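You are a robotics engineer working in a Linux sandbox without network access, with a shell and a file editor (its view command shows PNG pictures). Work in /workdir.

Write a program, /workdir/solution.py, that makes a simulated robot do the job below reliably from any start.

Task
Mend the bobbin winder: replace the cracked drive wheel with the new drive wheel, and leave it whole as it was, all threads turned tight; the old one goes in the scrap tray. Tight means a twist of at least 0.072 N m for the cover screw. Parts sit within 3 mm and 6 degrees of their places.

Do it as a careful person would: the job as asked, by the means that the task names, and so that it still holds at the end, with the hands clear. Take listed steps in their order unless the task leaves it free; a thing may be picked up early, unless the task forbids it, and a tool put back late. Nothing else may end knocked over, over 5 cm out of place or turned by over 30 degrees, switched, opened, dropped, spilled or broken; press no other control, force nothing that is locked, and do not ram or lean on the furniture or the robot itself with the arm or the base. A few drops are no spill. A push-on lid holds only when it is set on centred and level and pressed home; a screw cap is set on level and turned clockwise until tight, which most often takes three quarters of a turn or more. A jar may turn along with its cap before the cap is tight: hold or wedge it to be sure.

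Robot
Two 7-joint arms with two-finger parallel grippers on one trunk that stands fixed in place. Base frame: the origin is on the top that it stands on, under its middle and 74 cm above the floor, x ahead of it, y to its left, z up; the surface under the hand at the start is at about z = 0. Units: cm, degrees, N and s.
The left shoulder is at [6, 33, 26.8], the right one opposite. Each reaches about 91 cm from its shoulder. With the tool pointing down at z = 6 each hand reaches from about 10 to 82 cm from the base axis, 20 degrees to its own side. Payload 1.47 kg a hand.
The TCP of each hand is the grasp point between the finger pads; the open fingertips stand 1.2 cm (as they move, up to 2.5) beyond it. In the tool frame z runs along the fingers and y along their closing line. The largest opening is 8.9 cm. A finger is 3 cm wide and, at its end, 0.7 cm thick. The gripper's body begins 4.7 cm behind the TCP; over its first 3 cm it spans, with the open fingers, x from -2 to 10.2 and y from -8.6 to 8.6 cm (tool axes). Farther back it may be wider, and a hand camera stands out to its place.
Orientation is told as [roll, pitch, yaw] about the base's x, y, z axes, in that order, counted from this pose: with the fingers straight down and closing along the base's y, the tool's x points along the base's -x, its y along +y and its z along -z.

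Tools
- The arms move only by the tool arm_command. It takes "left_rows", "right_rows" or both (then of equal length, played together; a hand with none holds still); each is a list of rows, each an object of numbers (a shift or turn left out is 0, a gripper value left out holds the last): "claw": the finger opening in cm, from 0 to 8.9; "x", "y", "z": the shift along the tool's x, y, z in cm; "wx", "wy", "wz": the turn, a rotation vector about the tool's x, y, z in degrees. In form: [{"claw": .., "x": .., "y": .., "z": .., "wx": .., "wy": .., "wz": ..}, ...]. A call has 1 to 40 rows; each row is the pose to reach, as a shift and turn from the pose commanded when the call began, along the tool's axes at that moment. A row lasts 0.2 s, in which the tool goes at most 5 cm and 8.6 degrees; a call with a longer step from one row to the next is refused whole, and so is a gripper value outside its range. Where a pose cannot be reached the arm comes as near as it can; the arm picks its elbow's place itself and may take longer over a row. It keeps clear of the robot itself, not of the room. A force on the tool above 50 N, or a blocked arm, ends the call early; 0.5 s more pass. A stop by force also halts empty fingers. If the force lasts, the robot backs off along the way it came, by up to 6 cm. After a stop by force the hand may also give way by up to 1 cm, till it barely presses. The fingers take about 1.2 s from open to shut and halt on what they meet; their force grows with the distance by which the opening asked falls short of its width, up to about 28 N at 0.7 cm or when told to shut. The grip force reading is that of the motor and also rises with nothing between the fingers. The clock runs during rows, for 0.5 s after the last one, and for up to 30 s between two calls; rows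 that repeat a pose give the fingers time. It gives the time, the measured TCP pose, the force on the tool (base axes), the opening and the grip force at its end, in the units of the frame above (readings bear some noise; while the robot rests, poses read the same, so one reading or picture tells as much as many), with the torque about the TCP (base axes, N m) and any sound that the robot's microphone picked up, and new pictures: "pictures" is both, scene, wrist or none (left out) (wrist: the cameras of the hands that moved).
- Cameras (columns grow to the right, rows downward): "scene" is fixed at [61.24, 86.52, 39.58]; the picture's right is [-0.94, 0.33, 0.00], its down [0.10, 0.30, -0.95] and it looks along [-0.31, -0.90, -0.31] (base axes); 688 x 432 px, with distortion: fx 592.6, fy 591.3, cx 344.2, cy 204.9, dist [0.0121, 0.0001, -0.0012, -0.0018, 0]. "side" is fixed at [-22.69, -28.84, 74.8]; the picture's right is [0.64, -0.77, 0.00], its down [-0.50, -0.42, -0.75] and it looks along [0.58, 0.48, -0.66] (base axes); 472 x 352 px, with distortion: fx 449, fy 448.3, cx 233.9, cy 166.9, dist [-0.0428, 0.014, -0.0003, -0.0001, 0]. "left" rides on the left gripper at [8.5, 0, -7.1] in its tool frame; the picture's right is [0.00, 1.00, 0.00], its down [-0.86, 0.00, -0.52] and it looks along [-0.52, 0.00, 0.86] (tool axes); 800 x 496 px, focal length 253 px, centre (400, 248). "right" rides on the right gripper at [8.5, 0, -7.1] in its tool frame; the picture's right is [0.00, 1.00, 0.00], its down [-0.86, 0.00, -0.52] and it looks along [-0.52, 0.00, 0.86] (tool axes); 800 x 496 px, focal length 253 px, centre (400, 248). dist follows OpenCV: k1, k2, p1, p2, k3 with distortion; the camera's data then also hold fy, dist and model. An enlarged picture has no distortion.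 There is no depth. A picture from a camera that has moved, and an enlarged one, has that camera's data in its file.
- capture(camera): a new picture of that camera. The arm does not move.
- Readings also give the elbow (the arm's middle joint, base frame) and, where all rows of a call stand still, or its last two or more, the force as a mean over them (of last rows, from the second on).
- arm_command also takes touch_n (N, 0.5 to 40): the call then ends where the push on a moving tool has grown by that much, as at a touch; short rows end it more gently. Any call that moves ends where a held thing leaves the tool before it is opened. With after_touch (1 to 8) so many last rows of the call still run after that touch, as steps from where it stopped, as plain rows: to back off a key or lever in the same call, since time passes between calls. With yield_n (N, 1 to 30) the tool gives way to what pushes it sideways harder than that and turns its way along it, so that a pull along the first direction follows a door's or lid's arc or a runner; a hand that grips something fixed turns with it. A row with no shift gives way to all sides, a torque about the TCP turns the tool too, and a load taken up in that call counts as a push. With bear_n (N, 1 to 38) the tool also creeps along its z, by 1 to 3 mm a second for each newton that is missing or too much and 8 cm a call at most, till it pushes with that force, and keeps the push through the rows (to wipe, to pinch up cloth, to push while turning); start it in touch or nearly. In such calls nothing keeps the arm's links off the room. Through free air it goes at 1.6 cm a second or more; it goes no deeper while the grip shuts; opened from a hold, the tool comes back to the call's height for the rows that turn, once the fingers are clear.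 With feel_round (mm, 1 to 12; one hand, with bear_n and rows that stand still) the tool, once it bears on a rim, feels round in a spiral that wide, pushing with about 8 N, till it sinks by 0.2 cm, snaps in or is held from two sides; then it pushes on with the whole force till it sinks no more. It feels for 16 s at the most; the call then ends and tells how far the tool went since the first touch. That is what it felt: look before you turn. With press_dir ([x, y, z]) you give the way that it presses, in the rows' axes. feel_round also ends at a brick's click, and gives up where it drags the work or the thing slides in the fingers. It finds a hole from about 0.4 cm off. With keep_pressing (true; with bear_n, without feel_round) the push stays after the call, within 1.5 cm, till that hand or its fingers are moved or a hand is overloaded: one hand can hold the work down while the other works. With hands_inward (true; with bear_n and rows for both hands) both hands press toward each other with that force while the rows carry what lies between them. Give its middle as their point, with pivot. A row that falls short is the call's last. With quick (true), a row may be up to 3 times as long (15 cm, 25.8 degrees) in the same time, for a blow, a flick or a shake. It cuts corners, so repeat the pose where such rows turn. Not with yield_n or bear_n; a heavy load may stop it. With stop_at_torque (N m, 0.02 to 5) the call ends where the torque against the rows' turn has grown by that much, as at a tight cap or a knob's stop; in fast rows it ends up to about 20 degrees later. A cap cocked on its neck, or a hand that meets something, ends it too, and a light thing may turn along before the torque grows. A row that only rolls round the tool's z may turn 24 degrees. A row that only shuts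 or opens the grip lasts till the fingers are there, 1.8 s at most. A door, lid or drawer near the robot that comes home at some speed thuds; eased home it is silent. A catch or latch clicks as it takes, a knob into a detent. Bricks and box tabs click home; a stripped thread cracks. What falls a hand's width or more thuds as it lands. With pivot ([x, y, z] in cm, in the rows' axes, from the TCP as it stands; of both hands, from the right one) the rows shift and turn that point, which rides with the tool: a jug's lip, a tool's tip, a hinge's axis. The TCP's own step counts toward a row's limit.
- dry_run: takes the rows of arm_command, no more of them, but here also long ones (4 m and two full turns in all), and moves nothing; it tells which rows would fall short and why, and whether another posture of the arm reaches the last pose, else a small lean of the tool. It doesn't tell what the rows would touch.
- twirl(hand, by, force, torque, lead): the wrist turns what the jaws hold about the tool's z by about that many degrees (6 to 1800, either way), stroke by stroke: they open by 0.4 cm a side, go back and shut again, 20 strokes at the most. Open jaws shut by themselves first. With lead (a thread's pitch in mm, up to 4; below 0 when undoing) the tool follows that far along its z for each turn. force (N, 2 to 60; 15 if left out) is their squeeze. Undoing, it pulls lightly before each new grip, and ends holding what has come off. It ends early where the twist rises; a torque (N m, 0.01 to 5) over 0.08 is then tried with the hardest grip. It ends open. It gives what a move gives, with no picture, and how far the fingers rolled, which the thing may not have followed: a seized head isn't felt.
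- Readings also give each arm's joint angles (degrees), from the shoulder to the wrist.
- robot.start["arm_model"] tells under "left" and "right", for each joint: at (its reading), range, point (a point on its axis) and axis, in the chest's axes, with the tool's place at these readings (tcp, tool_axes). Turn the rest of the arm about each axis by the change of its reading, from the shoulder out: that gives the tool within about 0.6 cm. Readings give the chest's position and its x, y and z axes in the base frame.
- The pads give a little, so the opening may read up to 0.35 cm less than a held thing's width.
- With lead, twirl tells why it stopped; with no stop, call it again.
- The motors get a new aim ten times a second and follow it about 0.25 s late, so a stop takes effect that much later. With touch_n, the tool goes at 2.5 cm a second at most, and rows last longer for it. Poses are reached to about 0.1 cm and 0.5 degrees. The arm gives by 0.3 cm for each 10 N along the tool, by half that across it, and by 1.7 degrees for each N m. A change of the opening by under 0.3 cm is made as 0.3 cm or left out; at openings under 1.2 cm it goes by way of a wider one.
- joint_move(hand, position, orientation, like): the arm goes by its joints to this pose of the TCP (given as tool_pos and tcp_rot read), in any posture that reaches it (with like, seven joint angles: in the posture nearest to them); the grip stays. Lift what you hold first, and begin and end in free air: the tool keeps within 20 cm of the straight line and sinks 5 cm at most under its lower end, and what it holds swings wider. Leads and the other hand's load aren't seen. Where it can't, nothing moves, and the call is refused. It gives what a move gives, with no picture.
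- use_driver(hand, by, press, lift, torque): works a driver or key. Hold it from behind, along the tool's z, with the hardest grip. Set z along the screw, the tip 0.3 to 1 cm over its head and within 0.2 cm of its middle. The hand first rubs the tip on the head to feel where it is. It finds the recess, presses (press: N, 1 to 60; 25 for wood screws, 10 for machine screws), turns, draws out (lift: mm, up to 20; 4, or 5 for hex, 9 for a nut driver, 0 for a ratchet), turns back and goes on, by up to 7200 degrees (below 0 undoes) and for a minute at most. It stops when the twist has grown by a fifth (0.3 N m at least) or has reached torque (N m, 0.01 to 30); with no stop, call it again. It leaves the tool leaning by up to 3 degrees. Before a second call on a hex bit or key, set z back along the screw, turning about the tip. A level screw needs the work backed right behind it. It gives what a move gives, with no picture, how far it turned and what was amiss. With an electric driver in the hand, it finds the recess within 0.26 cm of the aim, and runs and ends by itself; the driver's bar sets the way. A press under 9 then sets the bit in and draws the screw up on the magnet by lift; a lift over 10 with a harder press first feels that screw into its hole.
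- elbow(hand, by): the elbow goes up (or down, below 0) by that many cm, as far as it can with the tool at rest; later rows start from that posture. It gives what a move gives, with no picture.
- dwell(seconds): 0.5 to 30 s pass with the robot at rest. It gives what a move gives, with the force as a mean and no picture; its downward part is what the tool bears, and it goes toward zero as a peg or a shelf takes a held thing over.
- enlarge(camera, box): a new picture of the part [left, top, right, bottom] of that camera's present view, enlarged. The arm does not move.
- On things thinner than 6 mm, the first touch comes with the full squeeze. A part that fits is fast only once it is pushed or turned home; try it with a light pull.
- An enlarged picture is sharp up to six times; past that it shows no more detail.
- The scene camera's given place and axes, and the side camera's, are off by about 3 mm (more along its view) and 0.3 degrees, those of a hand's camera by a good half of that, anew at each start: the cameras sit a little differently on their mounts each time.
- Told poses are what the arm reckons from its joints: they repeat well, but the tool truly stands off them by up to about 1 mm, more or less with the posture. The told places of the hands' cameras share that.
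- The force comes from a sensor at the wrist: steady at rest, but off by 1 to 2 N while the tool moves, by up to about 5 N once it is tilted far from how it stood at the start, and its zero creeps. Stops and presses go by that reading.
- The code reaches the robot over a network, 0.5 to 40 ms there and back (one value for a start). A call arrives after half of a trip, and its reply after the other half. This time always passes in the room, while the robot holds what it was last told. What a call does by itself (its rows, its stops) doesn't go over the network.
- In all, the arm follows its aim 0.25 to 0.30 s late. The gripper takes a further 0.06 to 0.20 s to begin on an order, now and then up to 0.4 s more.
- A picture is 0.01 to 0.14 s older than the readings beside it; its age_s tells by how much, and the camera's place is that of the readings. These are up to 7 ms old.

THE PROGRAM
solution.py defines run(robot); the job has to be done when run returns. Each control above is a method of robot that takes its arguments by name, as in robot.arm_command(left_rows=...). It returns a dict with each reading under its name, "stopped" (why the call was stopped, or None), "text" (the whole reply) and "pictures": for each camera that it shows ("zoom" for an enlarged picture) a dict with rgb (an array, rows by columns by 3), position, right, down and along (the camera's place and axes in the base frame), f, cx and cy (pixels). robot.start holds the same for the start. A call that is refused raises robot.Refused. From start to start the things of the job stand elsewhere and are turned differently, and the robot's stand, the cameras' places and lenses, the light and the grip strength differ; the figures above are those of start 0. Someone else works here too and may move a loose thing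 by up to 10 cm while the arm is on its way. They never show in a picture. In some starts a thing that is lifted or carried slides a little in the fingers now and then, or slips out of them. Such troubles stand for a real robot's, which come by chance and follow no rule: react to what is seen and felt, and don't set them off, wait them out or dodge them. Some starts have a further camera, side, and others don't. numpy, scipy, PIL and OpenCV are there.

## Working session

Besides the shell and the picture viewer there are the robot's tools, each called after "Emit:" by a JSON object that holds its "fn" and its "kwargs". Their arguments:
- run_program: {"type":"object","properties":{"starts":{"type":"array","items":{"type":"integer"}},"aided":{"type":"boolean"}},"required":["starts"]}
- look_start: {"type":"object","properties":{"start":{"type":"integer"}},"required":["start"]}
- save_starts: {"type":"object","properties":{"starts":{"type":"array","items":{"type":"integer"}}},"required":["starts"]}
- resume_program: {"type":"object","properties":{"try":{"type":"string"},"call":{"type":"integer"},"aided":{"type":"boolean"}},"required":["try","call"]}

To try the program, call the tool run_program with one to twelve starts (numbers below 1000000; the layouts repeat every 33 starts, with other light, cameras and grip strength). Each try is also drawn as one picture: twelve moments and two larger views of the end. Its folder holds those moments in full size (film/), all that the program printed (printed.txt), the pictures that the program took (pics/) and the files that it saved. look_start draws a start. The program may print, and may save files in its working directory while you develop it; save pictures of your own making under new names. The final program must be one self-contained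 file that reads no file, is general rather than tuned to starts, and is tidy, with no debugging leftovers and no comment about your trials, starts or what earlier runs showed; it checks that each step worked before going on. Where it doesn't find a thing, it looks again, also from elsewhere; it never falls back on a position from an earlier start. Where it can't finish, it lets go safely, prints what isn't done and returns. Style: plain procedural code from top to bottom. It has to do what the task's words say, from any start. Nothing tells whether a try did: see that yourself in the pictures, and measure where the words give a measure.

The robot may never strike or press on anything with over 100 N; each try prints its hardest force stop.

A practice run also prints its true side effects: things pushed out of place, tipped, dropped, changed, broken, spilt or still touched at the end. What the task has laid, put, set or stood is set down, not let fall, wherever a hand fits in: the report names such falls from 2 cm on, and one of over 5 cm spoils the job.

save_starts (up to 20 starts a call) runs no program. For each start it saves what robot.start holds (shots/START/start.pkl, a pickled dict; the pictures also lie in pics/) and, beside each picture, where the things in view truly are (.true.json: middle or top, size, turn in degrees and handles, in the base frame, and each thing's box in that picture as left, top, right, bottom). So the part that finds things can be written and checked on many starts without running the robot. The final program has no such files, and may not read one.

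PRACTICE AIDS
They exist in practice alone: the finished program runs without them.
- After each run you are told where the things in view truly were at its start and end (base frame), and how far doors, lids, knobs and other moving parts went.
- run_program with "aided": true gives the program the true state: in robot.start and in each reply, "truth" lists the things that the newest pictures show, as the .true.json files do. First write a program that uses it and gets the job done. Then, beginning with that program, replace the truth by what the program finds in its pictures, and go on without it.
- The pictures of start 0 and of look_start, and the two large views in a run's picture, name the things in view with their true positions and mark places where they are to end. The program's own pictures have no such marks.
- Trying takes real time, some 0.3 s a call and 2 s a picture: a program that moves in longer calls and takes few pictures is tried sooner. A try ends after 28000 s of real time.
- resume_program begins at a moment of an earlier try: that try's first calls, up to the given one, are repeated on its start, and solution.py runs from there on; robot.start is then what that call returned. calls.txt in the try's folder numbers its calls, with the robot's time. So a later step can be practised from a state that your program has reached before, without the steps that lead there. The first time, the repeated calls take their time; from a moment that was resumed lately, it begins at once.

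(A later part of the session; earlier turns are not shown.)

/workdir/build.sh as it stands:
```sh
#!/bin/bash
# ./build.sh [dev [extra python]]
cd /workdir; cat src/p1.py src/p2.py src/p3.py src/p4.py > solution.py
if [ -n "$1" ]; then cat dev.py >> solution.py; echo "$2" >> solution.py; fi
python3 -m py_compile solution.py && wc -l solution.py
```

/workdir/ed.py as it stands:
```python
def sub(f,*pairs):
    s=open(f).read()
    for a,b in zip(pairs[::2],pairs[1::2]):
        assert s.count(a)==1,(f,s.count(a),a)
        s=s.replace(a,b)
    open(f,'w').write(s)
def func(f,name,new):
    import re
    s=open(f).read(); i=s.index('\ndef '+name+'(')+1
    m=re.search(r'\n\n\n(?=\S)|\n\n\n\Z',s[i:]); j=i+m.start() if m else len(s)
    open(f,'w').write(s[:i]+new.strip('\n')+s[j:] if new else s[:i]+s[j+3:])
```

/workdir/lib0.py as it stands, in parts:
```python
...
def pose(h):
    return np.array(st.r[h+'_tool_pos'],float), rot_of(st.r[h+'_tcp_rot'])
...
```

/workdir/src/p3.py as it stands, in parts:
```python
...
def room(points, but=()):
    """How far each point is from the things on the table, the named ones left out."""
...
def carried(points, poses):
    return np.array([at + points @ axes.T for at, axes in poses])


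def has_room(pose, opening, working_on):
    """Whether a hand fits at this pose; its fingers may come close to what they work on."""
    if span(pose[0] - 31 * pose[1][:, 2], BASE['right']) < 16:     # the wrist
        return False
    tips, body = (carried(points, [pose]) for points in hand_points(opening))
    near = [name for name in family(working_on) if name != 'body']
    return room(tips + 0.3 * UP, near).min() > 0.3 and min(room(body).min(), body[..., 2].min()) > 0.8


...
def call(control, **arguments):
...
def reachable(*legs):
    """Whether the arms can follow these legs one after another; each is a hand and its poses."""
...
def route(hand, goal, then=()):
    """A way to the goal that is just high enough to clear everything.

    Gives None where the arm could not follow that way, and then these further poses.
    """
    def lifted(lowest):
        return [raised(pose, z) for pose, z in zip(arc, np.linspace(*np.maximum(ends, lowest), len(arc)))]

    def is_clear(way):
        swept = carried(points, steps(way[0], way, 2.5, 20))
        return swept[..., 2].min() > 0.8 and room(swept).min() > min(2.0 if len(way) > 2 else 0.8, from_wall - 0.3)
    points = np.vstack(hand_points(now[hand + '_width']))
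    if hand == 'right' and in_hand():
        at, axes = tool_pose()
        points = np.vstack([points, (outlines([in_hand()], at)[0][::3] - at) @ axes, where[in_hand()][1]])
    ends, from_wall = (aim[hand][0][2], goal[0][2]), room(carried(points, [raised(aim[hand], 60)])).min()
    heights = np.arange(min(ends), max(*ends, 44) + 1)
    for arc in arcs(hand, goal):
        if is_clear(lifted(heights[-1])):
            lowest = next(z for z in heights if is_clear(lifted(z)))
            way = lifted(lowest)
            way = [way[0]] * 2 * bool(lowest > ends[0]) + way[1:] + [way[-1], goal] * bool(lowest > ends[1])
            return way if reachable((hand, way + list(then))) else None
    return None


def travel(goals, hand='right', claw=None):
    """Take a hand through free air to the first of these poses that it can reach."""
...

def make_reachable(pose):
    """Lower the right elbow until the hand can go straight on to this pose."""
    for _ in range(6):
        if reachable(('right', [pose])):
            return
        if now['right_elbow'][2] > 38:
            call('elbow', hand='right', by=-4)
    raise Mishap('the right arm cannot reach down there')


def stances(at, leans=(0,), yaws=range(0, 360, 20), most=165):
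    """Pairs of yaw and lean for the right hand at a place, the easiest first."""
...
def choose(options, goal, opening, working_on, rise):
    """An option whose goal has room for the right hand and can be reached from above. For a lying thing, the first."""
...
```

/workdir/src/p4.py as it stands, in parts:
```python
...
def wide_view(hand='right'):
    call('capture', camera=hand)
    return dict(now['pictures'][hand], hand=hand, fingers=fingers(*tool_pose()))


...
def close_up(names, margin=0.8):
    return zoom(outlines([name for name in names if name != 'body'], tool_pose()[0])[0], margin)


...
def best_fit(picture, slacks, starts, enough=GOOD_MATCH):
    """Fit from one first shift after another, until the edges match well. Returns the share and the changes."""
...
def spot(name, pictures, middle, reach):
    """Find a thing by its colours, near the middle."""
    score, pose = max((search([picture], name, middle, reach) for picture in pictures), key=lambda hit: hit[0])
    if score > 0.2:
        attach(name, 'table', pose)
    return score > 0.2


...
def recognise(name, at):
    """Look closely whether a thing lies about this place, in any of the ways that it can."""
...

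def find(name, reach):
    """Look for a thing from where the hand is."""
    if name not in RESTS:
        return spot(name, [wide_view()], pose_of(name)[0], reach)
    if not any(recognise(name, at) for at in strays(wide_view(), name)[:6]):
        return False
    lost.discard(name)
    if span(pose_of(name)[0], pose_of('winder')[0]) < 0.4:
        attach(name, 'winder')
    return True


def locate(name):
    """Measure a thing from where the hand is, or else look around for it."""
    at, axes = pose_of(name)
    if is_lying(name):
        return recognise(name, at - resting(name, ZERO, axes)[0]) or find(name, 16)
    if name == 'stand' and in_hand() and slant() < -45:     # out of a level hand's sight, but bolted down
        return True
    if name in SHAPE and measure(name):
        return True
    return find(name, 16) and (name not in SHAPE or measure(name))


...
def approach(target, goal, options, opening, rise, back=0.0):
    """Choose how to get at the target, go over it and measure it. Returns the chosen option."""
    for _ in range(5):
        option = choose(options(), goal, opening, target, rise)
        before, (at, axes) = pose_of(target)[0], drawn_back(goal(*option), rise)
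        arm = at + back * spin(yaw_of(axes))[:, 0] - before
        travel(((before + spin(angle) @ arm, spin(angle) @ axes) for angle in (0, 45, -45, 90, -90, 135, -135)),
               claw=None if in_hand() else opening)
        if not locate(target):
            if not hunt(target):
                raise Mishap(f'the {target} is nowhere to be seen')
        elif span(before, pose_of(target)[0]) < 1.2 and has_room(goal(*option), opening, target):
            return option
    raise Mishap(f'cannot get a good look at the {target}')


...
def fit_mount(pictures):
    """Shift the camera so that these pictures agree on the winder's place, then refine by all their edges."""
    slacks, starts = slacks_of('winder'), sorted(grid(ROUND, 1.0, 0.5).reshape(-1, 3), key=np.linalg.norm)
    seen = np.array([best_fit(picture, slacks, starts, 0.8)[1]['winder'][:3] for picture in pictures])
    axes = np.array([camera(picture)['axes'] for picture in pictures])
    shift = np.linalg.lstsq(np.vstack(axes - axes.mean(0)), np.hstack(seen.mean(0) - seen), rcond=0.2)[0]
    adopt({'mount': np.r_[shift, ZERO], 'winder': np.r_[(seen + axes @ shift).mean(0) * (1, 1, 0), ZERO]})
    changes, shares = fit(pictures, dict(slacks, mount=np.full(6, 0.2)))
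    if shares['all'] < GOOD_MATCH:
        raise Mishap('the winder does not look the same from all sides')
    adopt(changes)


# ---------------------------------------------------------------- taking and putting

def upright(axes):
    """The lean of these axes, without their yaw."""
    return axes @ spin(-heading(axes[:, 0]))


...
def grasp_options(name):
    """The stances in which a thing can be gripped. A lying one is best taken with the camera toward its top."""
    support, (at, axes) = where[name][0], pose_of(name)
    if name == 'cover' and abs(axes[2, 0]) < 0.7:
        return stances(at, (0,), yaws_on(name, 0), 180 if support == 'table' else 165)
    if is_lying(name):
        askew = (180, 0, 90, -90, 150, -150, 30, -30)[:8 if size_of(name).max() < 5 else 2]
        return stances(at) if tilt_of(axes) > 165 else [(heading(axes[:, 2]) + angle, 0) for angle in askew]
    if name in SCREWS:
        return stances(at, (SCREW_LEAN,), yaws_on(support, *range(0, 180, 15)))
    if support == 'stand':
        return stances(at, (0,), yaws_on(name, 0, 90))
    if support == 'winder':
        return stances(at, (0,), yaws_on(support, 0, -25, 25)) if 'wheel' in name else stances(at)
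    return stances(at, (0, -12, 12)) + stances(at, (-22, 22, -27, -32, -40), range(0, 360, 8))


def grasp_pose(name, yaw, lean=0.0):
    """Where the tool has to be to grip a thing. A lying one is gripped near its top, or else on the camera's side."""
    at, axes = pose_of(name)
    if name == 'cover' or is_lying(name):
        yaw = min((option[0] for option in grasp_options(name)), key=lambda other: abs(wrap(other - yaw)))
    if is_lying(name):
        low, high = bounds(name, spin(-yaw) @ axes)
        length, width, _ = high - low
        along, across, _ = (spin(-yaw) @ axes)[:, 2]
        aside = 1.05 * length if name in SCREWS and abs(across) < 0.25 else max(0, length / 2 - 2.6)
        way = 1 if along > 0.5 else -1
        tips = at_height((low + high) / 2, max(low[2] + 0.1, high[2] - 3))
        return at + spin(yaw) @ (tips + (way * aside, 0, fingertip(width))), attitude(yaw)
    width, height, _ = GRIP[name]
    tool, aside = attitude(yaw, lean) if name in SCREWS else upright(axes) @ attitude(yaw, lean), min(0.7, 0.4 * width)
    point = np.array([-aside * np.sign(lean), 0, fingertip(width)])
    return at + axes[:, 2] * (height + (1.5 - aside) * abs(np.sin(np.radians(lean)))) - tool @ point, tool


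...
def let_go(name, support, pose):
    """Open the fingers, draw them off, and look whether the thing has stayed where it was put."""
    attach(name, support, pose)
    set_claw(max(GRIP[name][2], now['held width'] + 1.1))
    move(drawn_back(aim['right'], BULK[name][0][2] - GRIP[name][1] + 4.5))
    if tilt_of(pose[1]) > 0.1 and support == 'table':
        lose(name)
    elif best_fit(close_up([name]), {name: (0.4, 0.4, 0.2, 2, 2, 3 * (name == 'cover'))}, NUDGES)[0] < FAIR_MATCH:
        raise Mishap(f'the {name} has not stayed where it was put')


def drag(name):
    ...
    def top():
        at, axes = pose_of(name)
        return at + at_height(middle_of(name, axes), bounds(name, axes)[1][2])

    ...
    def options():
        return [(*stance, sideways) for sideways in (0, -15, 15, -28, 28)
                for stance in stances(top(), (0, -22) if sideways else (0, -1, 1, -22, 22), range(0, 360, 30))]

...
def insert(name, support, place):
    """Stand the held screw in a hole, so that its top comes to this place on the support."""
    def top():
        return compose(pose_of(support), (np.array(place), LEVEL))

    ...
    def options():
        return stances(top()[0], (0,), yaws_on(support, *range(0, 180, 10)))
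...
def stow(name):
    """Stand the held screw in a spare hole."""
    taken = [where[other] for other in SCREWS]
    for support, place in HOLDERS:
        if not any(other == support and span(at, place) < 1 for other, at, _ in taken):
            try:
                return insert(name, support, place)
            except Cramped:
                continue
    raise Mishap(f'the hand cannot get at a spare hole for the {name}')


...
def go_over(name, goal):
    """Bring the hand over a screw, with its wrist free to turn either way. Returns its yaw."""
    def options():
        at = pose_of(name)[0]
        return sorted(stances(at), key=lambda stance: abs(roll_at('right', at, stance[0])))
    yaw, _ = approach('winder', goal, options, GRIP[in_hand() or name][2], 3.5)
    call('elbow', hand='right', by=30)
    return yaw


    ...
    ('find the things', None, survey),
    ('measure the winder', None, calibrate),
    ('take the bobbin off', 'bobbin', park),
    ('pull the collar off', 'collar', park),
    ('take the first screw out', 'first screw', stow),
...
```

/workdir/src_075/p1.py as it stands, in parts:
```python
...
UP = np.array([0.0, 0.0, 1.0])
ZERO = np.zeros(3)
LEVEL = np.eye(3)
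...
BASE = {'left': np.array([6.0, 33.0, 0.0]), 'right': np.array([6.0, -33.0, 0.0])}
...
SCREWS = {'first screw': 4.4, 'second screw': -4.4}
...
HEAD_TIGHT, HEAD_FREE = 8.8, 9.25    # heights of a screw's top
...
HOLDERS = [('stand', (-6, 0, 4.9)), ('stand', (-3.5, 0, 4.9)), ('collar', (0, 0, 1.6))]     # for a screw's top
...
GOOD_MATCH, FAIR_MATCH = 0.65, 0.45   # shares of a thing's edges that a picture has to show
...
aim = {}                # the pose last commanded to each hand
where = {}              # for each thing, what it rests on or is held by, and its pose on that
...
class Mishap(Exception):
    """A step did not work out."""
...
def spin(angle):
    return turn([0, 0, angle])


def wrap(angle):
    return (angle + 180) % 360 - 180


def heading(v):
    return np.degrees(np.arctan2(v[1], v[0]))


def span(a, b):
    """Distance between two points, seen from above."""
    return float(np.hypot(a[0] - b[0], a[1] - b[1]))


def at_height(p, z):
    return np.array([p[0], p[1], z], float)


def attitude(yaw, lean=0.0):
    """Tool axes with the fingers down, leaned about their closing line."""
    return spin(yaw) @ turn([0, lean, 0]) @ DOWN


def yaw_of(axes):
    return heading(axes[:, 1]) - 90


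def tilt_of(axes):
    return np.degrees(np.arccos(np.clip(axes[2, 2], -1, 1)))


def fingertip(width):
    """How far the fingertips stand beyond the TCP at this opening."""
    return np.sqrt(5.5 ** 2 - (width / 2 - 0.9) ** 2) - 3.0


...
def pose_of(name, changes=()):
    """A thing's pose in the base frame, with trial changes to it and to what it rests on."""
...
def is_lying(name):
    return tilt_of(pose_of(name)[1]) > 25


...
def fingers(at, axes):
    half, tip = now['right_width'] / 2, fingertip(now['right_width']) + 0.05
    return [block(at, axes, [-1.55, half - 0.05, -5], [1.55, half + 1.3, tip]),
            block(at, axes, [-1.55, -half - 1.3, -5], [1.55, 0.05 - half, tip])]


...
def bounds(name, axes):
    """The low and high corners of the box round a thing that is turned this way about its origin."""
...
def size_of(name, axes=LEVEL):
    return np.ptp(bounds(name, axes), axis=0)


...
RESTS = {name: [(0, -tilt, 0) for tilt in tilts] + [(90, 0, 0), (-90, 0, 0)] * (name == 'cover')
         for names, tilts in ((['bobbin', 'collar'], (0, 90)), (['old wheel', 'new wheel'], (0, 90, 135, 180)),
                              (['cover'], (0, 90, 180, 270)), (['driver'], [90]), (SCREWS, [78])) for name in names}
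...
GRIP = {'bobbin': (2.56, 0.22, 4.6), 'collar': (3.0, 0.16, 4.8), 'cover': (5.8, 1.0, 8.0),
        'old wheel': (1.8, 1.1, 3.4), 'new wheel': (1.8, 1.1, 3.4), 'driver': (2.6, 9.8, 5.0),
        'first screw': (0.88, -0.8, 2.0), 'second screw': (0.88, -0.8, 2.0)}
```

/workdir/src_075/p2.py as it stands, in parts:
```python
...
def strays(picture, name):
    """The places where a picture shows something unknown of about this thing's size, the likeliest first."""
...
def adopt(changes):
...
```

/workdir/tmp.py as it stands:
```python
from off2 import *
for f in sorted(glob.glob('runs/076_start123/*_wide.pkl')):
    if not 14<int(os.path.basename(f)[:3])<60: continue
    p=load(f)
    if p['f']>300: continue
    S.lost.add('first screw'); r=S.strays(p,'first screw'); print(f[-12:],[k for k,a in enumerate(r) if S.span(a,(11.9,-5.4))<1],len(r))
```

```bash
cd /workdir && ./build.sh && tail -15 solution.py && df -h /workdir | tail -1 && du -sh runs
```

```text
1772 solution.py
    ('put the bobbin on', 'bobbin', seat),
]


def run(robot):
    now.update(robot.start, robot=robot)
    for k, (_, *step) in enumerate(STEPS):
        try:
            attempt(*step)
        except Mishap as mishap:
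            give_up()
            print(f'Stopped: {mishap}. Not done:', '; '.join(later[0] for later in STEPS[k:]) + '.')
            return
    move(raised(aim['right'], 8.0))
    print('The bobbin winder is mended.')
/dev/vda        252G   13G   69G  16% /
11G	runs
```

Emit:
{"fn": "run_program", "kwargs": {"starts": [126,127,128,129,130,131,132,133,134,135], "aided": false}}

```text
start 126: the program ran to its end; ended at 751 s after 578 calls; force stops 0; side effects: none; picture: runs/077_start126/film.png
truly, at the start (base frame, cm): bobbin winder middle [33.6, -5.0, 5.5], turned -44.0 degrees; new drive wheel middle [13.3, -15.9, 1.1], turned -30.0 degrees; wheel cover middle [31.4, -2.9, 6.9], turned -44.0 degrees; bobbin middle [31.4, -2.9, 10.0], turned -44.0 degrees; cover screw middle [28.3, 0.2, 8.0], turned -44.0 degrees; cover screw middle [34.6, -5.9, 8.0], turned -44.0 degrees; bobbin collar middle [31.4, -2.8, 9.0], turned -44.0 degrees; scrap top [13.7, 10.1, 0.4], turned -16.0 degrees; cross screwdriver middle [51.6, -27.5, 7.8], turned -45.0 degrees; leaflet middle [56.3, 4.5, 13.3], turned -41.0 degrees; scrap tray middle [13.7, 10.1, 1.1], turned -16.0 degrees
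truly, at the end (base frame, cm): bobbin winder middle [33.5, -5.0, 5.5], turned -44.0 degrees; new drive wheel middle [31.4, -2.9, 6.9], turned -39.0 degrees; wheel cover middle [31.3, -2.8, 6.9], turned -45.0 degrees; bobbin middle [31.3, -2.9, 10.0], turned -28.0 degrees; cover screw middle [28.2, 0.2, 8.0], turned -62.0 degrees; cover screw middle [34.5, -5.9, 8.0], turned 1.0 degrees; bobbin collar middle [31.4, -2.9, 9.0], turned 20.0 degrees; cracked drive wheel middle [13.9, 9.9, 1.5], turned -75.0 degrees; scrap top [13.8, 10.1, 0.4], turned -16.0 degrees; leaflet middle [56.3, 4.5, 13.3], turned -41.0 degrees; scrap tray middle [13.8, 10.1, 1.1], turned -16.0 degrees; cross screwdriver middle [51.7, -27.7, 7.8], turned -42.0 degrees
The bobbin winder is mended.

start 127: the program ran to its end; ended at 747 s after 584 calls; force stops 0; side effects: none; picture: runs/077_start127/film.png
truly, at the start (base frame, cm): bobbin winder middle [23.9, -16.6, 5.5], turned -64.0 degrees; new drive wheel middle [32.0, -34.6, 1.1], turned -85.0 degrees; wheel cover middle [22.6, -13.9, 6.9], turned -64.0 degrees; bobbin middle [22.6, -13.9, 10.0], turned -64.0 degrees; cover screw middle [20.6, -10.0, 8.0], turned -64.0 degrees; cover screw middle [24.5, -17.9, 8.0], turned -64.0 degrees; bobbin collar middle [22.6, -13.9, 9.0], turned -64.0 degrees; scrap top [18.5, 6.8, 0.4], turned -56.0 degrees; leaflet middle [50.7, -8.9, 13.3], turned -95.0 degrees; cross screwdriver middle [26.0, -45.1, 7.8], turned -88.0 degrees; scrap tray middle [18.5, 6.8, 1.1], turned -56.0 degrees
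truly, at the end (base frame, cm): bobbin winder middle [23.9, -16.7, 5.5], turned -64.0 degrees; new drive wheel middle [22.6, -14.0, 6.9], turned 6.0 degrees; wheel cover middle [22.6, -14.0, 6.9], turned -65.0 degrees; bobbin middle [22.6, -14.0, 10.0], turned -80.0 degrees; cover screw middle [20.7, -10.1, 8.0], turned -5.0 degrees; cover screw middle [24.5, -18.0, 8.0], turned 6.0 degrees; bobbin collar middle [22.6, -14.0, 9.0], turned 73.0 degrees; cracked drive wheel middle [18.8, 6.6, 1.5], turned -77.0 degrees; scrap top [18.5, 6.8, 0.4], turned -56.0 degrees; leaflet middle [50.7, -8.9, 13.3], turned -95.0 degrees; scrap tray middle [18.5, 6.8, 1.1], turned -56.0 degrees; cross screwdriver middle [26.0, -45.0, 7.8], turned -88.0 degrees
Trying again: the fingers did not close on the bobbin.
The bobbin winder is mended.

start 128: the program ran to its end; ended at 782 s after 612 calls; force stops 0; side effects: none; picture: runs/077_start128/film.png
truly, at the start (base frame, cm): bobbin winder middle [22.9, -14.9, 5.5], turned -17.0 degrees; new drive wheel middle [16.7, -31.3, 1.1], turned -167.0 degrees; wheel cover middle [20.1, -14.0, 6.9], turned -17.0 degrees; bobbin middle [20.1, -14.0, 10.0], turned -17.0 degrees; cover screw middle [15.9, -12.7, 8.0], turned -17.0 degrees; cover screw middle [24.3, -15.3, 8.0], turned -17.0 degrees; bobbin collar middle [20.1, -14.0, 9.0], turned -17.0 degrees; scrap top [12.3, 9.3, 0.4], turned -66.0 degrees; leaflet middle [50.7, -2.8, 13.3], turned -60.0 degrees; cross screwdriver middle [49.9, -27.4, 7.8], turned -46.0 degrees
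truly, at the end (base frame, cm): bobbin winder middle [22.9, -14.9, 5.5], turned -17.0 degrees; new drive wheel middle [20.1, -14.1, 6.9], turned -132.0 degrees; wheel cover middle [20.0, -14.0, 6.9], turned -17.0 degrees; bobbin middle [20.1, -14.0, 10.0], turned 5.0 degrees; cover screw middle [15.9, -12.7, 8.0], turned 35.0 degrees; cover screw middle [24.3, -15.4, 8.0], turned 34.0 degrees; bobbin collar middle [20.1, -14.0, 9.0], turned 81.0 degrees; cracked drive wheel middle [12.2, 9.2, 1.5], turned 55.0 degrees; scrap top [12.3, 9.4, 0.4], turned -66.0 degrees; scrap tray middle [12.3, 9.4, 1.1], turned -66.0 degrees; cross screwdriver middle [49.7, -27.4, 7.8], turned -46.0 degrees; leaflet middle [50.7, -2.8, 13.3], turned -60.0 degrees
Trying again: the fingers did not close on the cover.
The bobbin winder is mended.

start 129: the program ran to its end; ended at 812 s after 597 calls; force stops 0; side effects: none; picture: runs/077_start129/film.png
truly, at the start (base frame, cm): bobbin winder middle [18.7, -0.3, 5.5], turned -48.0 degrees; new drive wheel middle [2.3, -14.5, 1.1], turned -156.0 degrees; wheel cover middle [16.7, 1.9, 6.9], turned -48.0 degrees; bobbin middle [16.7, 1.9, 10.0], turned -48.0 degrees; bobbin collar middle [16.7, 1.9, 9.0], turned -48.0 degrees; scrap top [26.2, 25.3, 0.4], turned -79.0 degrees; cross screwdriver middle [31.4, -19.7, 7.8], turned -85.0 degrees; leaflet middle [49.9, 12.7, 13.3], turned -100.0 degrees; scrap tray middle [26.2, 25.3, 1.1], turned -79.0 degrees
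truly, at the end (base frame, cm): bobbin winder middle [18.7, -0.3, 5.5], turned -48.0 degrees; new drive wheel middle [16.7, 1.9, 6.9], turned -130.0 degrees; wheel cover middle [16.6, 1.8, 6.9], turned -48.0 degrees; bobbin middle [16.7, 1.9, 10.0], turned -36.0 degrees; cover screw middle [13.7, 5.2, 8.0], turned 15.0 degrees; cover screw middle [19.6, -1.4, 8.0], turned 6.0 degrees; bobbin collar middle [16.7, 1.9, 9.0], turned 65.0 degrees; cracked drive wheel middle [26.1, 25.2, 1.5], turned -75.0 degrees; scrap top [26.2, 25.3, 0.4], turned -79.0 degrees; cross screwdriver middle [31.4, -19.9, 7.8], turned -75.0 degrees; scrap tray middle [26.2, 25.3, 1.1], turned -79.0 degrees; leaflet middle [49.9, 12.7, 13.3], turned -100.0 degrees
The bobbin winder is mended.

start 130: the program ran to its end; ended at 755 s after 589 calls; force stops 0; side effects: none; picture: runs/077_start130/film.png
truly, at the start (base frame, cm): bobbin winder middle [23.6, -19.5, 5.5], turned -99.0 degrees; new drive wheel middle [28.4, -38.7, 1.1], turned 54.0 degrees; wheel cover middle [24.1, -16.5, 6.9], turned -99.0 degrees; bobbin middle [24.1, -16.5, 10.0], turned -99.0 degrees; cover screw middle [24.7, -12.2, 8.0], turned -99.0 degrees; cover screw middle [23.4, -20.9, 8.0], turned -99.0 degrees; bobbin collar middle [24.1, -16.5, 9.0], turned -99.0 degrees; scrap top [14.7, 6.2, 0.4], turned -65.0 degrees; leaflet middle [49.4, -5.0, 13.3], turned -60.0 degrees; cross screwdriver middle [48.3, -32.7, 7.8], turned -51.0 degrees; scrap tray middle [14.7, 6.2, 1.1], turned -65.0 degrees
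truly, at the end (base frame, cm): bobbin winder middle [23.6, -19.6, 5.5], turned -99.0 degrees; new drive wheel middle [24.1, -16.6, 6.9], turned 125.0 degrees; wheel cover middle [24.1, -16.7, 6.9], turned -99.0 degrees; bobbin middle [24.1, -16.6, 10.0], turned -102.0 degrees; cover screw middle [24.8, -12.3, 8.0], turned -30.0 degrees; cover screw middle [23.3, -21.0, 8.0], turned -43.0 degrees; bobbin collar middle [24.1, -16.6, 9.0], turned 3.0 degrees; cracked drive wheel middle [14.7, 6.3, 1.5], turned -75.0 degrees; scrap top [14.7, 6.3, 0.4], turned -65.0 degrees; leaflet middle [49.4, -5.0, 13.3], turned -60.0 degrees; cross screwdriver middle [48.3, -32.7, 7.8], turned -57.0 degrees; scrap tray middle [14.7, 6.3, 1.1], turned -65.0 degrees
Trying again: the cover slipped out of the fingers.
The bobbin winder is mended.

start 131: the program ran to its end; ended at 740 s after 562 calls; force stops 0; side effects: none; picture: runs/077_start131/film.png
truly, at the start (base frame, cm): bobbin winder middle [23.7, -20.1, 5.5], turned -96.0 degrees; new drive wheel middle [44.8, -17.6, 1.1], turned -48.0 degrees; wheel cover middle [24.0, -17.1, 6.9], turned -96.0 degrees; bobbin middle [24.0, -17.1, 10.0], turned -96.0 degrees; cover screw middle [24.4, -12.8, 8.0], turned -96.0 degrees; cover screw middle [23.5, -21.5, 8.0], turned -96.0 degrees; bobbin collar middle [24.0, -17.1, 9.0], turned -96.0 degrees; scrap top [23.4, 9.6, 0.4], turned -59.0 degrees; cross screwdriver middle [52.3, -31.7, 7.8], turned -48.0 degrees; scrap tray middle [23.4, 9.6, 1.1], turned -59.0 degrees; leaflet middle [59.4, -7.5, 13.3], turned -55.0 degrees
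truly, at the end (base frame, cm): bobbin winder middle [23.7, -20.1, 5.5], turned -96.0 degrees; new drive wheel middle [24.0, -17.2, 6.9], turned -8.0 degrees; wheel cover middle [24.0, -17.2, 6.9], turned -97.0 degrees; bobbin middle [24.0, -17.1, 10.0], turned -93.0 degrees; cover screw middle [24.5, -12.8, 8.0], turned -31.0 degrees; cover screw middle [23.5, -21.5, 8.0], turned -41.0 degrees; bobbin collar middle [24.0, -17.1, 9.0], turned 61.0 degrees; cracked drive wheel middle [23.6, 9.6, 1.5], turned -78.0 degrees; scrap top [23.4, 9.7, 0.4], turned -59.0 degrees; cross screwdriver middle [52.1, -31.5, 7.8], turned -54.0 degrees; scrap tray middle [23.4, 9.7, 1.1], turned -59.0 degrees; leaflet middle [59.4, -7.5, 13.3], turned -55.0 degrees
The bobbin winder is mended.

start 132: the program ran to its end; ended at 866 s after 598 calls; force stops 0; side effects: none; picture: runs/077_start132/film.png
truly, at the start (base frame, cm): bobbin winder middle [18.6, 1.2, 5.5], turned -88.0 degrees; new drive wheel middle [41.3, 9.1, 1.1], turned -4.0 degrees; wheel cover middle [18.5, 4.2, 6.9], turned -88.0 degrees; bobbin middle [18.5, 4.2, 10.0], turned -88.0 degrees; cover screw middle [18.3, 8.6, 8.0], turned -88.0 degrees; bobbin collar middle [18.5, 4.2, 9.0], turned -88.0 degrees; scrap top [35.7, 27.7, 0.4], turned -109.0 degrees; scrap tray middle [35.7, 27.7, 1.1], turned -109.0 degrees; cross screwdriver middle [34.1, -24.1, 7.8], turned -90.0 degrees; leaflet middle [56.7, 11.9, 13.3], turned -93.0 degrees
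truly, at the end (base frame, cm): bobbin winder middle [18.5, 1.2, 5.5], turned -88.0 degrees; new drive wheel middle [18.4, 4.2, 6.9], turned 25.0 degrees; wheel cover middle [18.3, 4.2, 6.9], turned -89.0 degrees; bobbin middle [18.4, 4.1, 10.0], turned -96.0 degrees; cover screw middle [18.3, 8.6, 8.0], turned -43.0 degrees; cover screw middle [18.5, -0.2, 8.0], turned -12.0 degrees; bobbin collar middle [18.4, 4.2, 9.0], turned 110.0 degrees; cracked drive wheel middle [35.8, 27.7, 1.5], turned -97.0 degrees; scrap top [35.8, 27.7, 0.4], turned -109.0 degrees; cross screwdriver middle [33.8, -24.0, 7.8], turned -89.0 degrees; scrap tray middle [35.8, 27.7, 1.1], turned -109.0 degrees; leaflet middle [56.7, 11.9, 13.3], turned -93.0 degrees
Trying again: the first screw does not go into its hole.
Trying again: the first screw has swung in the fingers.
The bobbin winder is mended.

start 133: the program ran to its end; ended at 842 s after 601 calls; force stops 0; side effects: none; picture: runs/077_start133/film.png
truly, at the start (base frame, cm): bobbin winder middle [31.4, -21.0, 5.5], turned -55.0 degrees; new drive wheel middle [36.6, -41.3, 1.1], turned -155.0 degrees; wheel cover middle [29.7, -18.5, 6.9], turned -55.0 degrees; bobbin middle [29.7, -18.5, 10.0], turned -55.0 degrees; cover screw middle [27.2, -14.9, 8.0], turned -55.0 degrees; cover screw middle [32.2, -22.1, 8.0], turned -55.0 degrees; bobbin collar middle [29.7, -18.5, 9.0], turned -55.0 degrees; scrap top [11.2, -7.8, 0.4], turned -83.0 degrees; leaflet middle [57.1, -1.5, 13.3], turned -51.0 degrees; cross screwdriver middle [53.9, -33.4, 7.8], turned -47.0 degrees; scrap tray middle [11.2, -7.8, 1.1], turned -83.0 degrees
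truly, at the end (base frame, cm): bobbin winder middle [30.9, -20.9, 5.5], turned -53.0 degrees; new drive wheel middle [29.1, -18.5, 6.9], turned -163.0 degrees; wheel cover middle [29.1, -18.4, 6.9], turned -53.0 degrees; bobbin middle [29.1, -18.5, 10.0], turned -68.0 degrees; cover screw middle [26.4, -15.0, 8.0], turned 2.0 degrees; cover screw middle [31.7, -22.0, 8.0], turned 54.0 degrees; bobbin collar middle [29.1, -18.5, 9.0], turned -9.0 degrees; cracked drive wheel middle [11.5, -7.7, 1.5], turned -77.0 degrees; scrap top [11.2, -7.8, 0.4], turned -83.0 degrees; cross screwdriver middle [54.0, -33.3, 7.8], turned -51.0 degrees; scrap tray middle [11.2, -7.8, 1.1], turned -83.0 degrees; leaflet middle [57.1, -1.5, 13.3], turned -51.0 degrees
Trying again: the cover does not go down to its seat.
The bobbin winder is mended.

start 134: the program ran to its end; ended at 806 s after 611 calls; force stops 0; side effects: none; picture: runs/077_start134/film.png
truly, at the start (base frame, cm): bobbin winder middle [14.2, -17.8, 5.5], turned -50.0 degrees; new drive wheel middle [24.4, -4.5, 1.1], turned -119.0 degrees; wheel cover middle [12.2, -15.5, 6.9], turned -50.0 degrees; bobbin middle [12.2, -15.5, 10.0], turned -50.0 degrees; cover screw middle [9.4, -12.2, 8.0], turned -50.0 degrees; cover screw middle [15.1, -18.9, 8.0], turned -50.0 degrees; bobbin collar middle [12.2, -15.5, 9.0], turned -50.0 degrees; scrap top [16.5, 3.5, 0.4], turned -30.0 degrees; cross screwdriver middle [49.2, -31.6, 7.8], turned -45.0 degrees; leaflet middle [49.7, 3.1, 13.3], turned -35.0 degrees; scrap tray middle [16.5, 3.5, 1.1], turned -30.0 degrees
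truly, at the end (base frame, cm): bobbin winder middle [14.2, -17.9, 5.5], turned -50.0 degrees; new drive wheel middle [12.3, -15.6, 6.9], turned -75.0 degrees; wheel cover middle [12.3, -15.6, 6.9], turned -51.0 degrees; bobbin middle [12.3, -15.6, 10.0], turned -40.0 degrees; cover screw middle [9.4, -12.2, 8.0], turned 6.0 degrees; cover screw middle [15.1, -19.0, 8.0], turned 25.0 degrees; bobbin collar middle [12.3, -15.6, 9.0], turned 33.0 degrees; scrap top [16.5, 3.6, 0.4], turned -30.0 degrees; scrap tray middle [16.5, 3.6, 1.1], turned -30.0 degrees; leaflet middle [49.7, 3.1, 13.3], turned -35.0 degrees; cross screwdriver middle [49.3, -31.7, 7.8], turned -45.0 degrees
Trying again: the fingers do not get down round the cover.
The bobbin winder is mended.

start 135: the program ran to its end; ended at 771 s after 580 calls; force stops 1, the hardest at 50 N; side effects: none; picture: runs/077_start135/film.png
truly, at the start (base frame, cm): bobbin winder middle [31.3, -11.2, 5.5], turned -47.0 degrees; new drive wheel middle [28.4, -32.7, 1.1], turned 72.0 degrees; wheel cover middle [29.2, -9.0, 6.9], turned -47.0 degrees; bobbin middle [29.2, -9.0, 10.0], turned -47.0 degrees; cover screw middle [26.3, -5.8, 8.0], turned -47.0 degrees; cover screw middle [32.2, -12.3, 8.0], turned -47.0 degrees; bobbin collar middle [29.2, -9.0, 9.0], turned -47.0 degrees; scrap top [15.6, -16.6, 0.4], turned -53.0 degrees; cross screwdriver middle [51.9, -30.0, 7.8], turned -41.0 degrees; leaflet middle [51.2, 4.9, 13.3], turned -44.0 degrees; scrap tray middle [15.6, -16.6, 1.1], turned -53.0 degrees
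truly, at the end (base frame, cm): bobbin winder middle [31.3, -11.2, 5.5], turned -47.0 degrees; new drive wheel middle [29.3, -9.0, 6.9], turned 179.0 degrees; wheel cover middle [29.3, -9.0, 6.9], turned -48.0 degrees; bobbin middle [29.3, -9.0, 10.0], turned -35.0 degrees; cover screw middle [26.3, -5.8, 8.0], turned 3.0 degrees; cover screw middle [32.3, -12.2, 8.0], turned 25.0 degrees; bobbin collar middle [29.3, -9.0, 9.0], turned 16.0 degrees; cracked drive wheel middle [15.4, -16.7, 1.5], turned -97.0 degrees; scrap top [15.6, -16.6, 0.4], turned -53.0 degrees; scrap tray middle [15.6, -16.6, 1.1], turned -53.0 degrees; leaflet middle [51.2, 4.9, 13.3], turned -44.0 degrees; cross screwdriver middle [51.9, -30.1, 7.8], turned -33.0 degrees
Trying again: the first screw has swung in the fingers.
The bobbin winder is mended.
```

View /workdir/runs/077_start134/film.png

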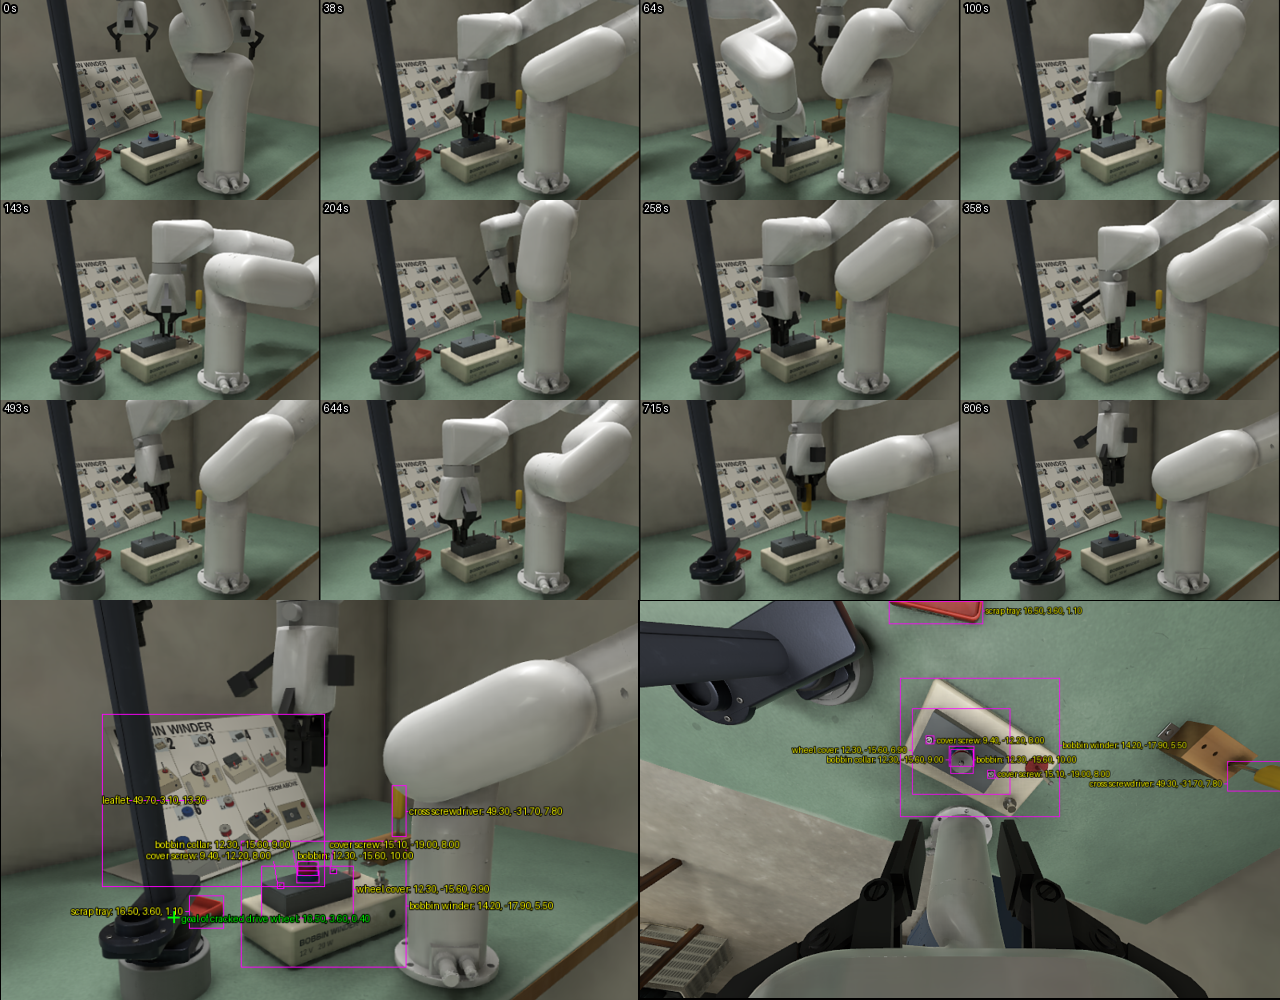

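```bash
cd /workdir && mkdir -p src_077 && cp src/*.py src_077/ && ls runs/077_start134 runs/077_start134/film && grep -n -i "force" runs/077_start135/calls.txt | head -5 | cut -c1-250; head -3 runs/077_start135/calls.txt | cut -c1-200
```

```text
runs/077_start134:
calls.txt
film
film.png
pics
printed.txt
solution.py

runs/077_start134/film:
00_0s.png
01_38s.png
02_64s.png
03_100s.png
04_143s.png
05_204s.png
06_258s.png
07_358s.png
08_493s.png
09_644s.png
10_715s.png
11_806s.png
1 1.3 s arm_command
2 2.3 s arm_command
3 2.3 s dry_run
```

```bash
cd /workdir && ls runs/077_start134/pics | grep png | wc -l && python3 - <<'E'
import glob,cv2,numpy as np
fs=sorted(glob.glob('runs/077_start134/pics/*.png'))
ims=[]
for f in fs[24:48]:
    im=cv2.resize(cv2.imread(f),(250,155)); cv2.putText(im,f.split('/')[-1][:-4],(3,14),0,.45,(0,255,255),1); ims.append(im)
cv2.imwrite('/tmp/v.png',np.vstack([np.hstack(ims[i:i+6]) for i in range(0,24,6)]))
E
grep -v -E "arm_command$|dry_run$|enlarge$|elbow$|capture$" runs/077_start135/calls.txt | head -40 | cut -c1-160
```

```text
75
```

View /tmp/v.png

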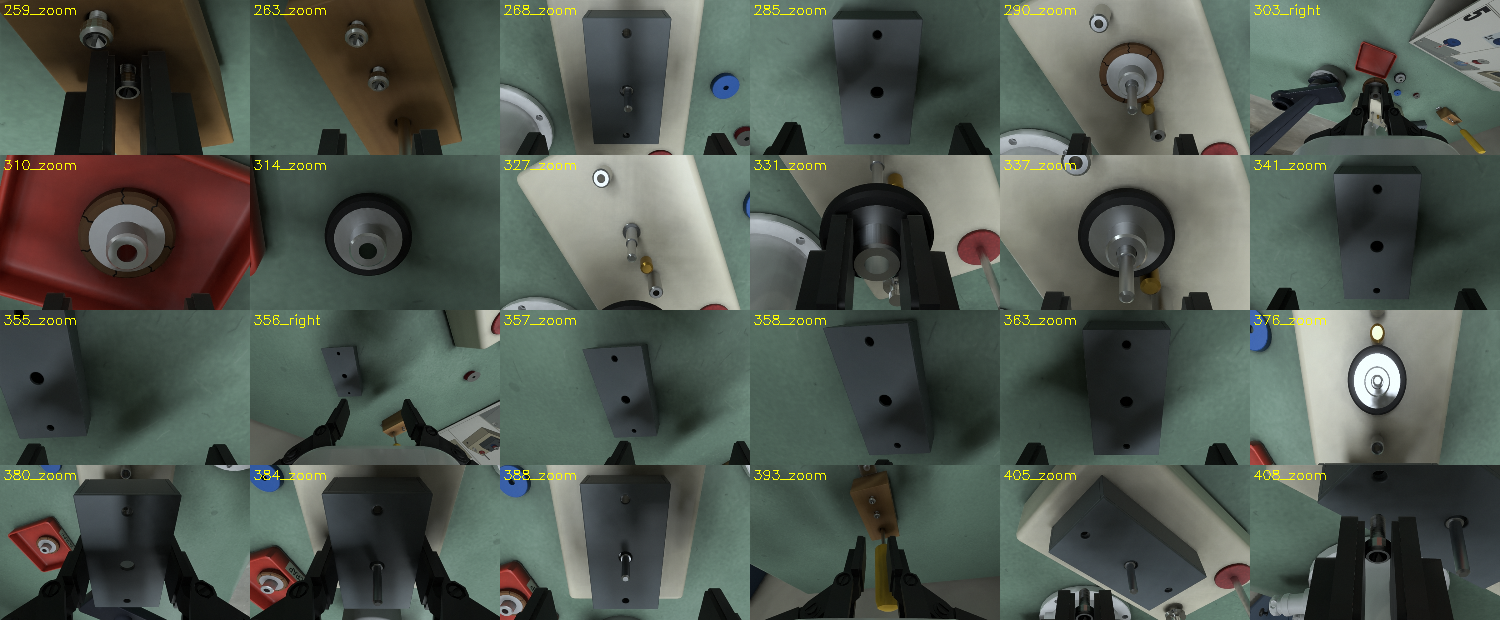

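```bash
cd /workdir && cat > /tmp/e1.py <<'EOF'
from ed import *
P3,P4='src/p3.py','src/p4.py'
sub(P3,'''def has_room(pose, opening, working_on):
    """Whether a hand fits at this pose; its fingers may come close to what they work on."""
    if span(pose[0] - 31 * pose[1][:, 2], BASE['right']) < 16:     # the wrist
        return False
''','''def wrist_at(pose):
    return pose[0] - 31 * pose[1][:, 2]


def is_level(pose):
    return tilt_of(pose[1]) < 130


def arm_is_clear(poses):
    """Whether the forearm keeps off the things on the table, where the hand lies level."""
    return all(room(wrist_at(pose)) > 9 for pose in poses if is_level(pose))


def keeps_apart(points, way):
    """Whether these points of the right hand keep well off the raised left hand along a way."""
    gaps = np.linalg.norm(carried(points, [aim['right'], *way]) - aim['left'][0] - 7 * UP, axis=-1).min(1)
    return aim['left'][0][2] < 30 or gaps.min() > min(14, gaps[0] - 1)


def has_room(pose, opening, working_on):
    """Whether a hand fits at this pose; its fingers may come close to what they work on."""
    if span(wrist_at(pose), BASE['right']) < 16 or not arm_is_clear([pose]):
        return False
''',
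'''        return swept[..., 2].min() > 0.8 and room(swept).min() > min(2.0 if len(way) > 2 else 0.8, from_wall - 0.3)
''','''        margin = min(2.0 if len(way) > 2 else 0.8, from_wall - 0.3)
        return swept[..., 2].min() > 0.8 and room(swept).min() > margin and arm_is_clear(way[1:])
''',
'''            return way if reachable((hand, way + list(then))) else None
''','''            if hand == 'left' or keeps_apart(points, way):
                return way if reachable((hand, way + list(then))) else None
''',
'''def make_reachable(pose):
''','''def straighten():
    """Bring the right hand upright about where it is, if it lies level."""
    at, axes = aim['right']
    if is_level(aim['right']):
        travel((at_height(at, z), attitude(yaw_of(axes) + swing)) for swing in (0, 45, -45, 90, -90) for z in (20, 28))


def make_reachable(pose):
''')
sub(P4,'''def find(name, reach):
    """Look for a thing from where the hand is."""
    if name not in RESTS:
        return spot(name, [wide_view()], pose_of(name)[0], reach)
    if not any(recognise(name, at) for at in strays(wide_view(), name)[:6]):
        return False
''','''def free_holders():
    taken = [where[name] for name in SCREWS]
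    return [(support, place) for support, place in HOLDERS
            if not any(other == support and span(at, place) < 1 for other, at, _ in taken)]


def is_in_hole(name):
    """Look whether a lost screw has dropped into a hole that it was over."""
    before = where[name]
    for support, place in free_holders() + [('winder', (SCREWS[name], 0, HEAD_FREE))]:
        where[name] = support, np.array(place, float), LEVEL
        if (span(pose_of(name)[0], before[1]) < 3
                and best_fit(close_up([name]), {name: (0.1, 0.1, 0.3, 6, 6, 0)}, [ZERO, 0.4 * UP])[0] > GOOD_MATCH):
            return True
    where[name] = before
    return False


def find(name, reach):
    """Look for a thing from where the hand is."""
    if name not in RESTS:
        return spot(name, [wide_view()], pose_of(name)[0], reach)
    if not (name in SCREWS and is_in_hole(name) or any(recognise(name, at) for at in strays(wide_view(), name)[:6])):
        return False
''',
'''    for _ in range(5):
        option = choose(options(), goal, opening, target, rise)
''','''    for count in range(5):
        passed_over = max(0, 2 * count - 2) * (target in SCREWS)    # a lying screw looks different from each side
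        option = choose(options()[passed_over:], goal, opening, target, rise)
''',
'''    taken = [where[other] for other in SCREWS]
    for support, place in HOLDERS:
        if not any(other == support and span(at, place) < 1 for other, at, _ in taken):
            try:
                return insert(name, support, place)
            except Cramped:
                continue
''','''    for support, place in free_holders():
        try:
            return insert(name, support, place)
        except Cramped:
            continue
''',
'''        raise Mishap('the winder does not look the same from all sides')
    adopt(changes)
''','''        raise Mishap('the winder does not look the same from all sides')
    adopt(changes)


def measure_stand():
    def goal(yaw, lean):
        return grasp_pose('driver', yaw, lean)
    approach('stand', goal, lambda: grasp_options('driver'), GRIP['driver'][2], 8.0)
''',
'''    ('measure the winder', None, calibrate),
''','''    ('measure the winder', None, calibrate),
    ("measure the screwdriver's stand", None, measure_stand),
''',
'''    """The stances in which a thing can be gripped. A lying one is best taken with the camera toward its top."""
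''','''    """The stances in which a thing can be gripped; for a lying one, pairs of yaw and shift across the fingers."""
''',
'''    if is_lying(name):
        askew = (180, 0, 90, -90, 150, -150, 30, -30)[:8 if size_of(name).max() < 5 else 2]
        return stances(at) if tilt_of(axes) > 165 else [(heading(axes[:, 2]) + angle, 0) for angle in askew]
''','''    if is_lying(name):      # best taken with the camera toward its top
        askew = (180, 0, 90, -90, 150, -150, 30, -30, 120, -120, 60, -60)
        askew = askew if name in SCREWS else askew[:8 if size_of(name).max() < 5 else 2]
        yaws = [yaw for yaw, _ in stances(at)] if tilt_of(axes) > 165 else heading(axes[:, 2]) + np.array(askew)
        return [(yaw, shift) for shift in ((0, 1, -1, 1.35, -1.35) if name in SCREWS else [0]) for yaw in yaws]
''',
'''        raise Mishap(f'the {name} has not stayed where it was put')
''','''        raise Mishap(f'the {name} has not stayed where it was put')
    straighten()
''',
'''    call('elbow', hand='right', by=30)
    if name not in (None, 'driver', *SCREWS) or''','''    call('elbow', hand='right', by=30)
    straighten()
    if name not in (None, 'driver', *SCREWS) or''')
func(P4,'grasp_pose','''
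def lying_grasp(name, yaw, shift):
    """Where the tool has to be to grip a lying thing: near its top, or else on the camera's side."""
    at, axes = pose_of(name)
    low, high = bounds(name, spin(-yaw) @ axes)
    length, width, _ = high - low
    along, across, _ = (spin(-yaw) @ axes)[:, 2]
    if name not in SCREWS or (abs(across) < 0.25 and not (shift and abs(along) < 0.5)):
        shift = (1.05 * length if name in SCREWS else max(0, length / 2 - 2.6)) * (1 if along > 0.5 else -1)
    tips = at_height((low + high) / 2, max(low[2] + 0.1, high[2] - 3))
    return at + spin(yaw) @ (tips + (shift, 0, fingertip(width))), attitude(yaw)


def grasp_pose(name, yaw, lean):
    """Where the tool has to be to grip a thing."""
    if name == 'cover' or is_lying(name):
        yaw = min((option[0] for option in grasp_options(name)), key=lambda other: abs(wrap(other - yaw)))
    if is_lying(name):
        return lying_grasp(name, yaw, lean)
    (at, axes), (width, height, _) = pose_of(name), GRIP[name]
    tool = (LEVEL if name in SCREWS else upright(axes)) @ attitude(yaw, lean)
    aside = min(0.7, 0.4 * width)
    point = np.array([-aside * np.sign(lean), 0, fingertip(width)])
    return at + axes[:, 2] * (height + (1.5 - aside) * abs(np.sin(np.radians(lean)))) - tool @ point, tool
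''')
EOF
cp /tmp/e1.py e1.py && python3 e1.py && ./build.sh dev "" && cat off2.py && python3 tmp.py
```

```text
1974 solution.py
"""offline helpers for the dev layer's pkl files"""
import pickle, cv2, numpy as np, importlib.util, os, sys, glob
src=''.join(open(f'/workdir/src/p{i}.py').read() for i in (1,2,3,4))
import types; S=types.ModuleType('S'); exec(compile(src,'S','exec'),S.__dict__)
np.set_printoptions(precision=2, suppress=True, linewidth=200)
def load(f):
    p=pickle.load(open(f,'rb')); p['rgb']=cv2.imdecode(p['png'],1)
    S.where.clear(); S.where.update(p['where']); S.mount[:]=p['mount']; S.now.update(p['state'])
    return p
def overlay(p,names,changes=(),scale=1):
    im=cv2.resize(p['rgb'][...,::-1].copy(),None,fx=scale,fy=scale,interpolation=cv2.INTER_CUBIC)
    cam=S.camera(p); names=[n for n in names if n in S.SHAPE]
    if names:
        pts,_,_=S.outlines(names,cam['eye'],changes)
        solids=[s for n in S.where if n in S.SHAPE for s in S.SHAPE[n](*S.pose_of(n,changes))]
        ok=S.visible(solids+p['fingers'],pts,cam)
        for x,y in S.project(cam,pts[ok]): cv2.circle(im,(int(round((x+.5)*scale-.5)),int(round((y+.5)*scale-.5))),1,(255,0,255),-1)
    return im
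def truth(p,key): return [t for t in p.get('truth') or [] if key in t['name'] and 'centre' in t]
def sheet(ims,out,cols=2,w=640):
    ims=[cv2.resize(i,(w,int(i.shape[0]*w/i.shape[1])),interpolation=cv2.INTER_AREA) for i in ims]
    h=max(i.shape[0] for i in ims); ims=[cv2.copyMakeBorder(i,0,h-i.shape[0],0,0,0) for i in ims]
    while len(ims)%cols: ims.append(0*ims[0])
    cv2.imwrite(out,np.vstack([np.hstack(ims[i:i+cols]) for i in range(0,len(ims),cols)]))
015_wide.pkl [] 30
022_wide.pkl [] 4
027_wide.pkl [] 5
033_wide.pkl [] 3
037_wide.pkl [] 22
044_wide.pkl [] 7
051_wide.pkl [] 21
058_wide.pkl [] 17
```

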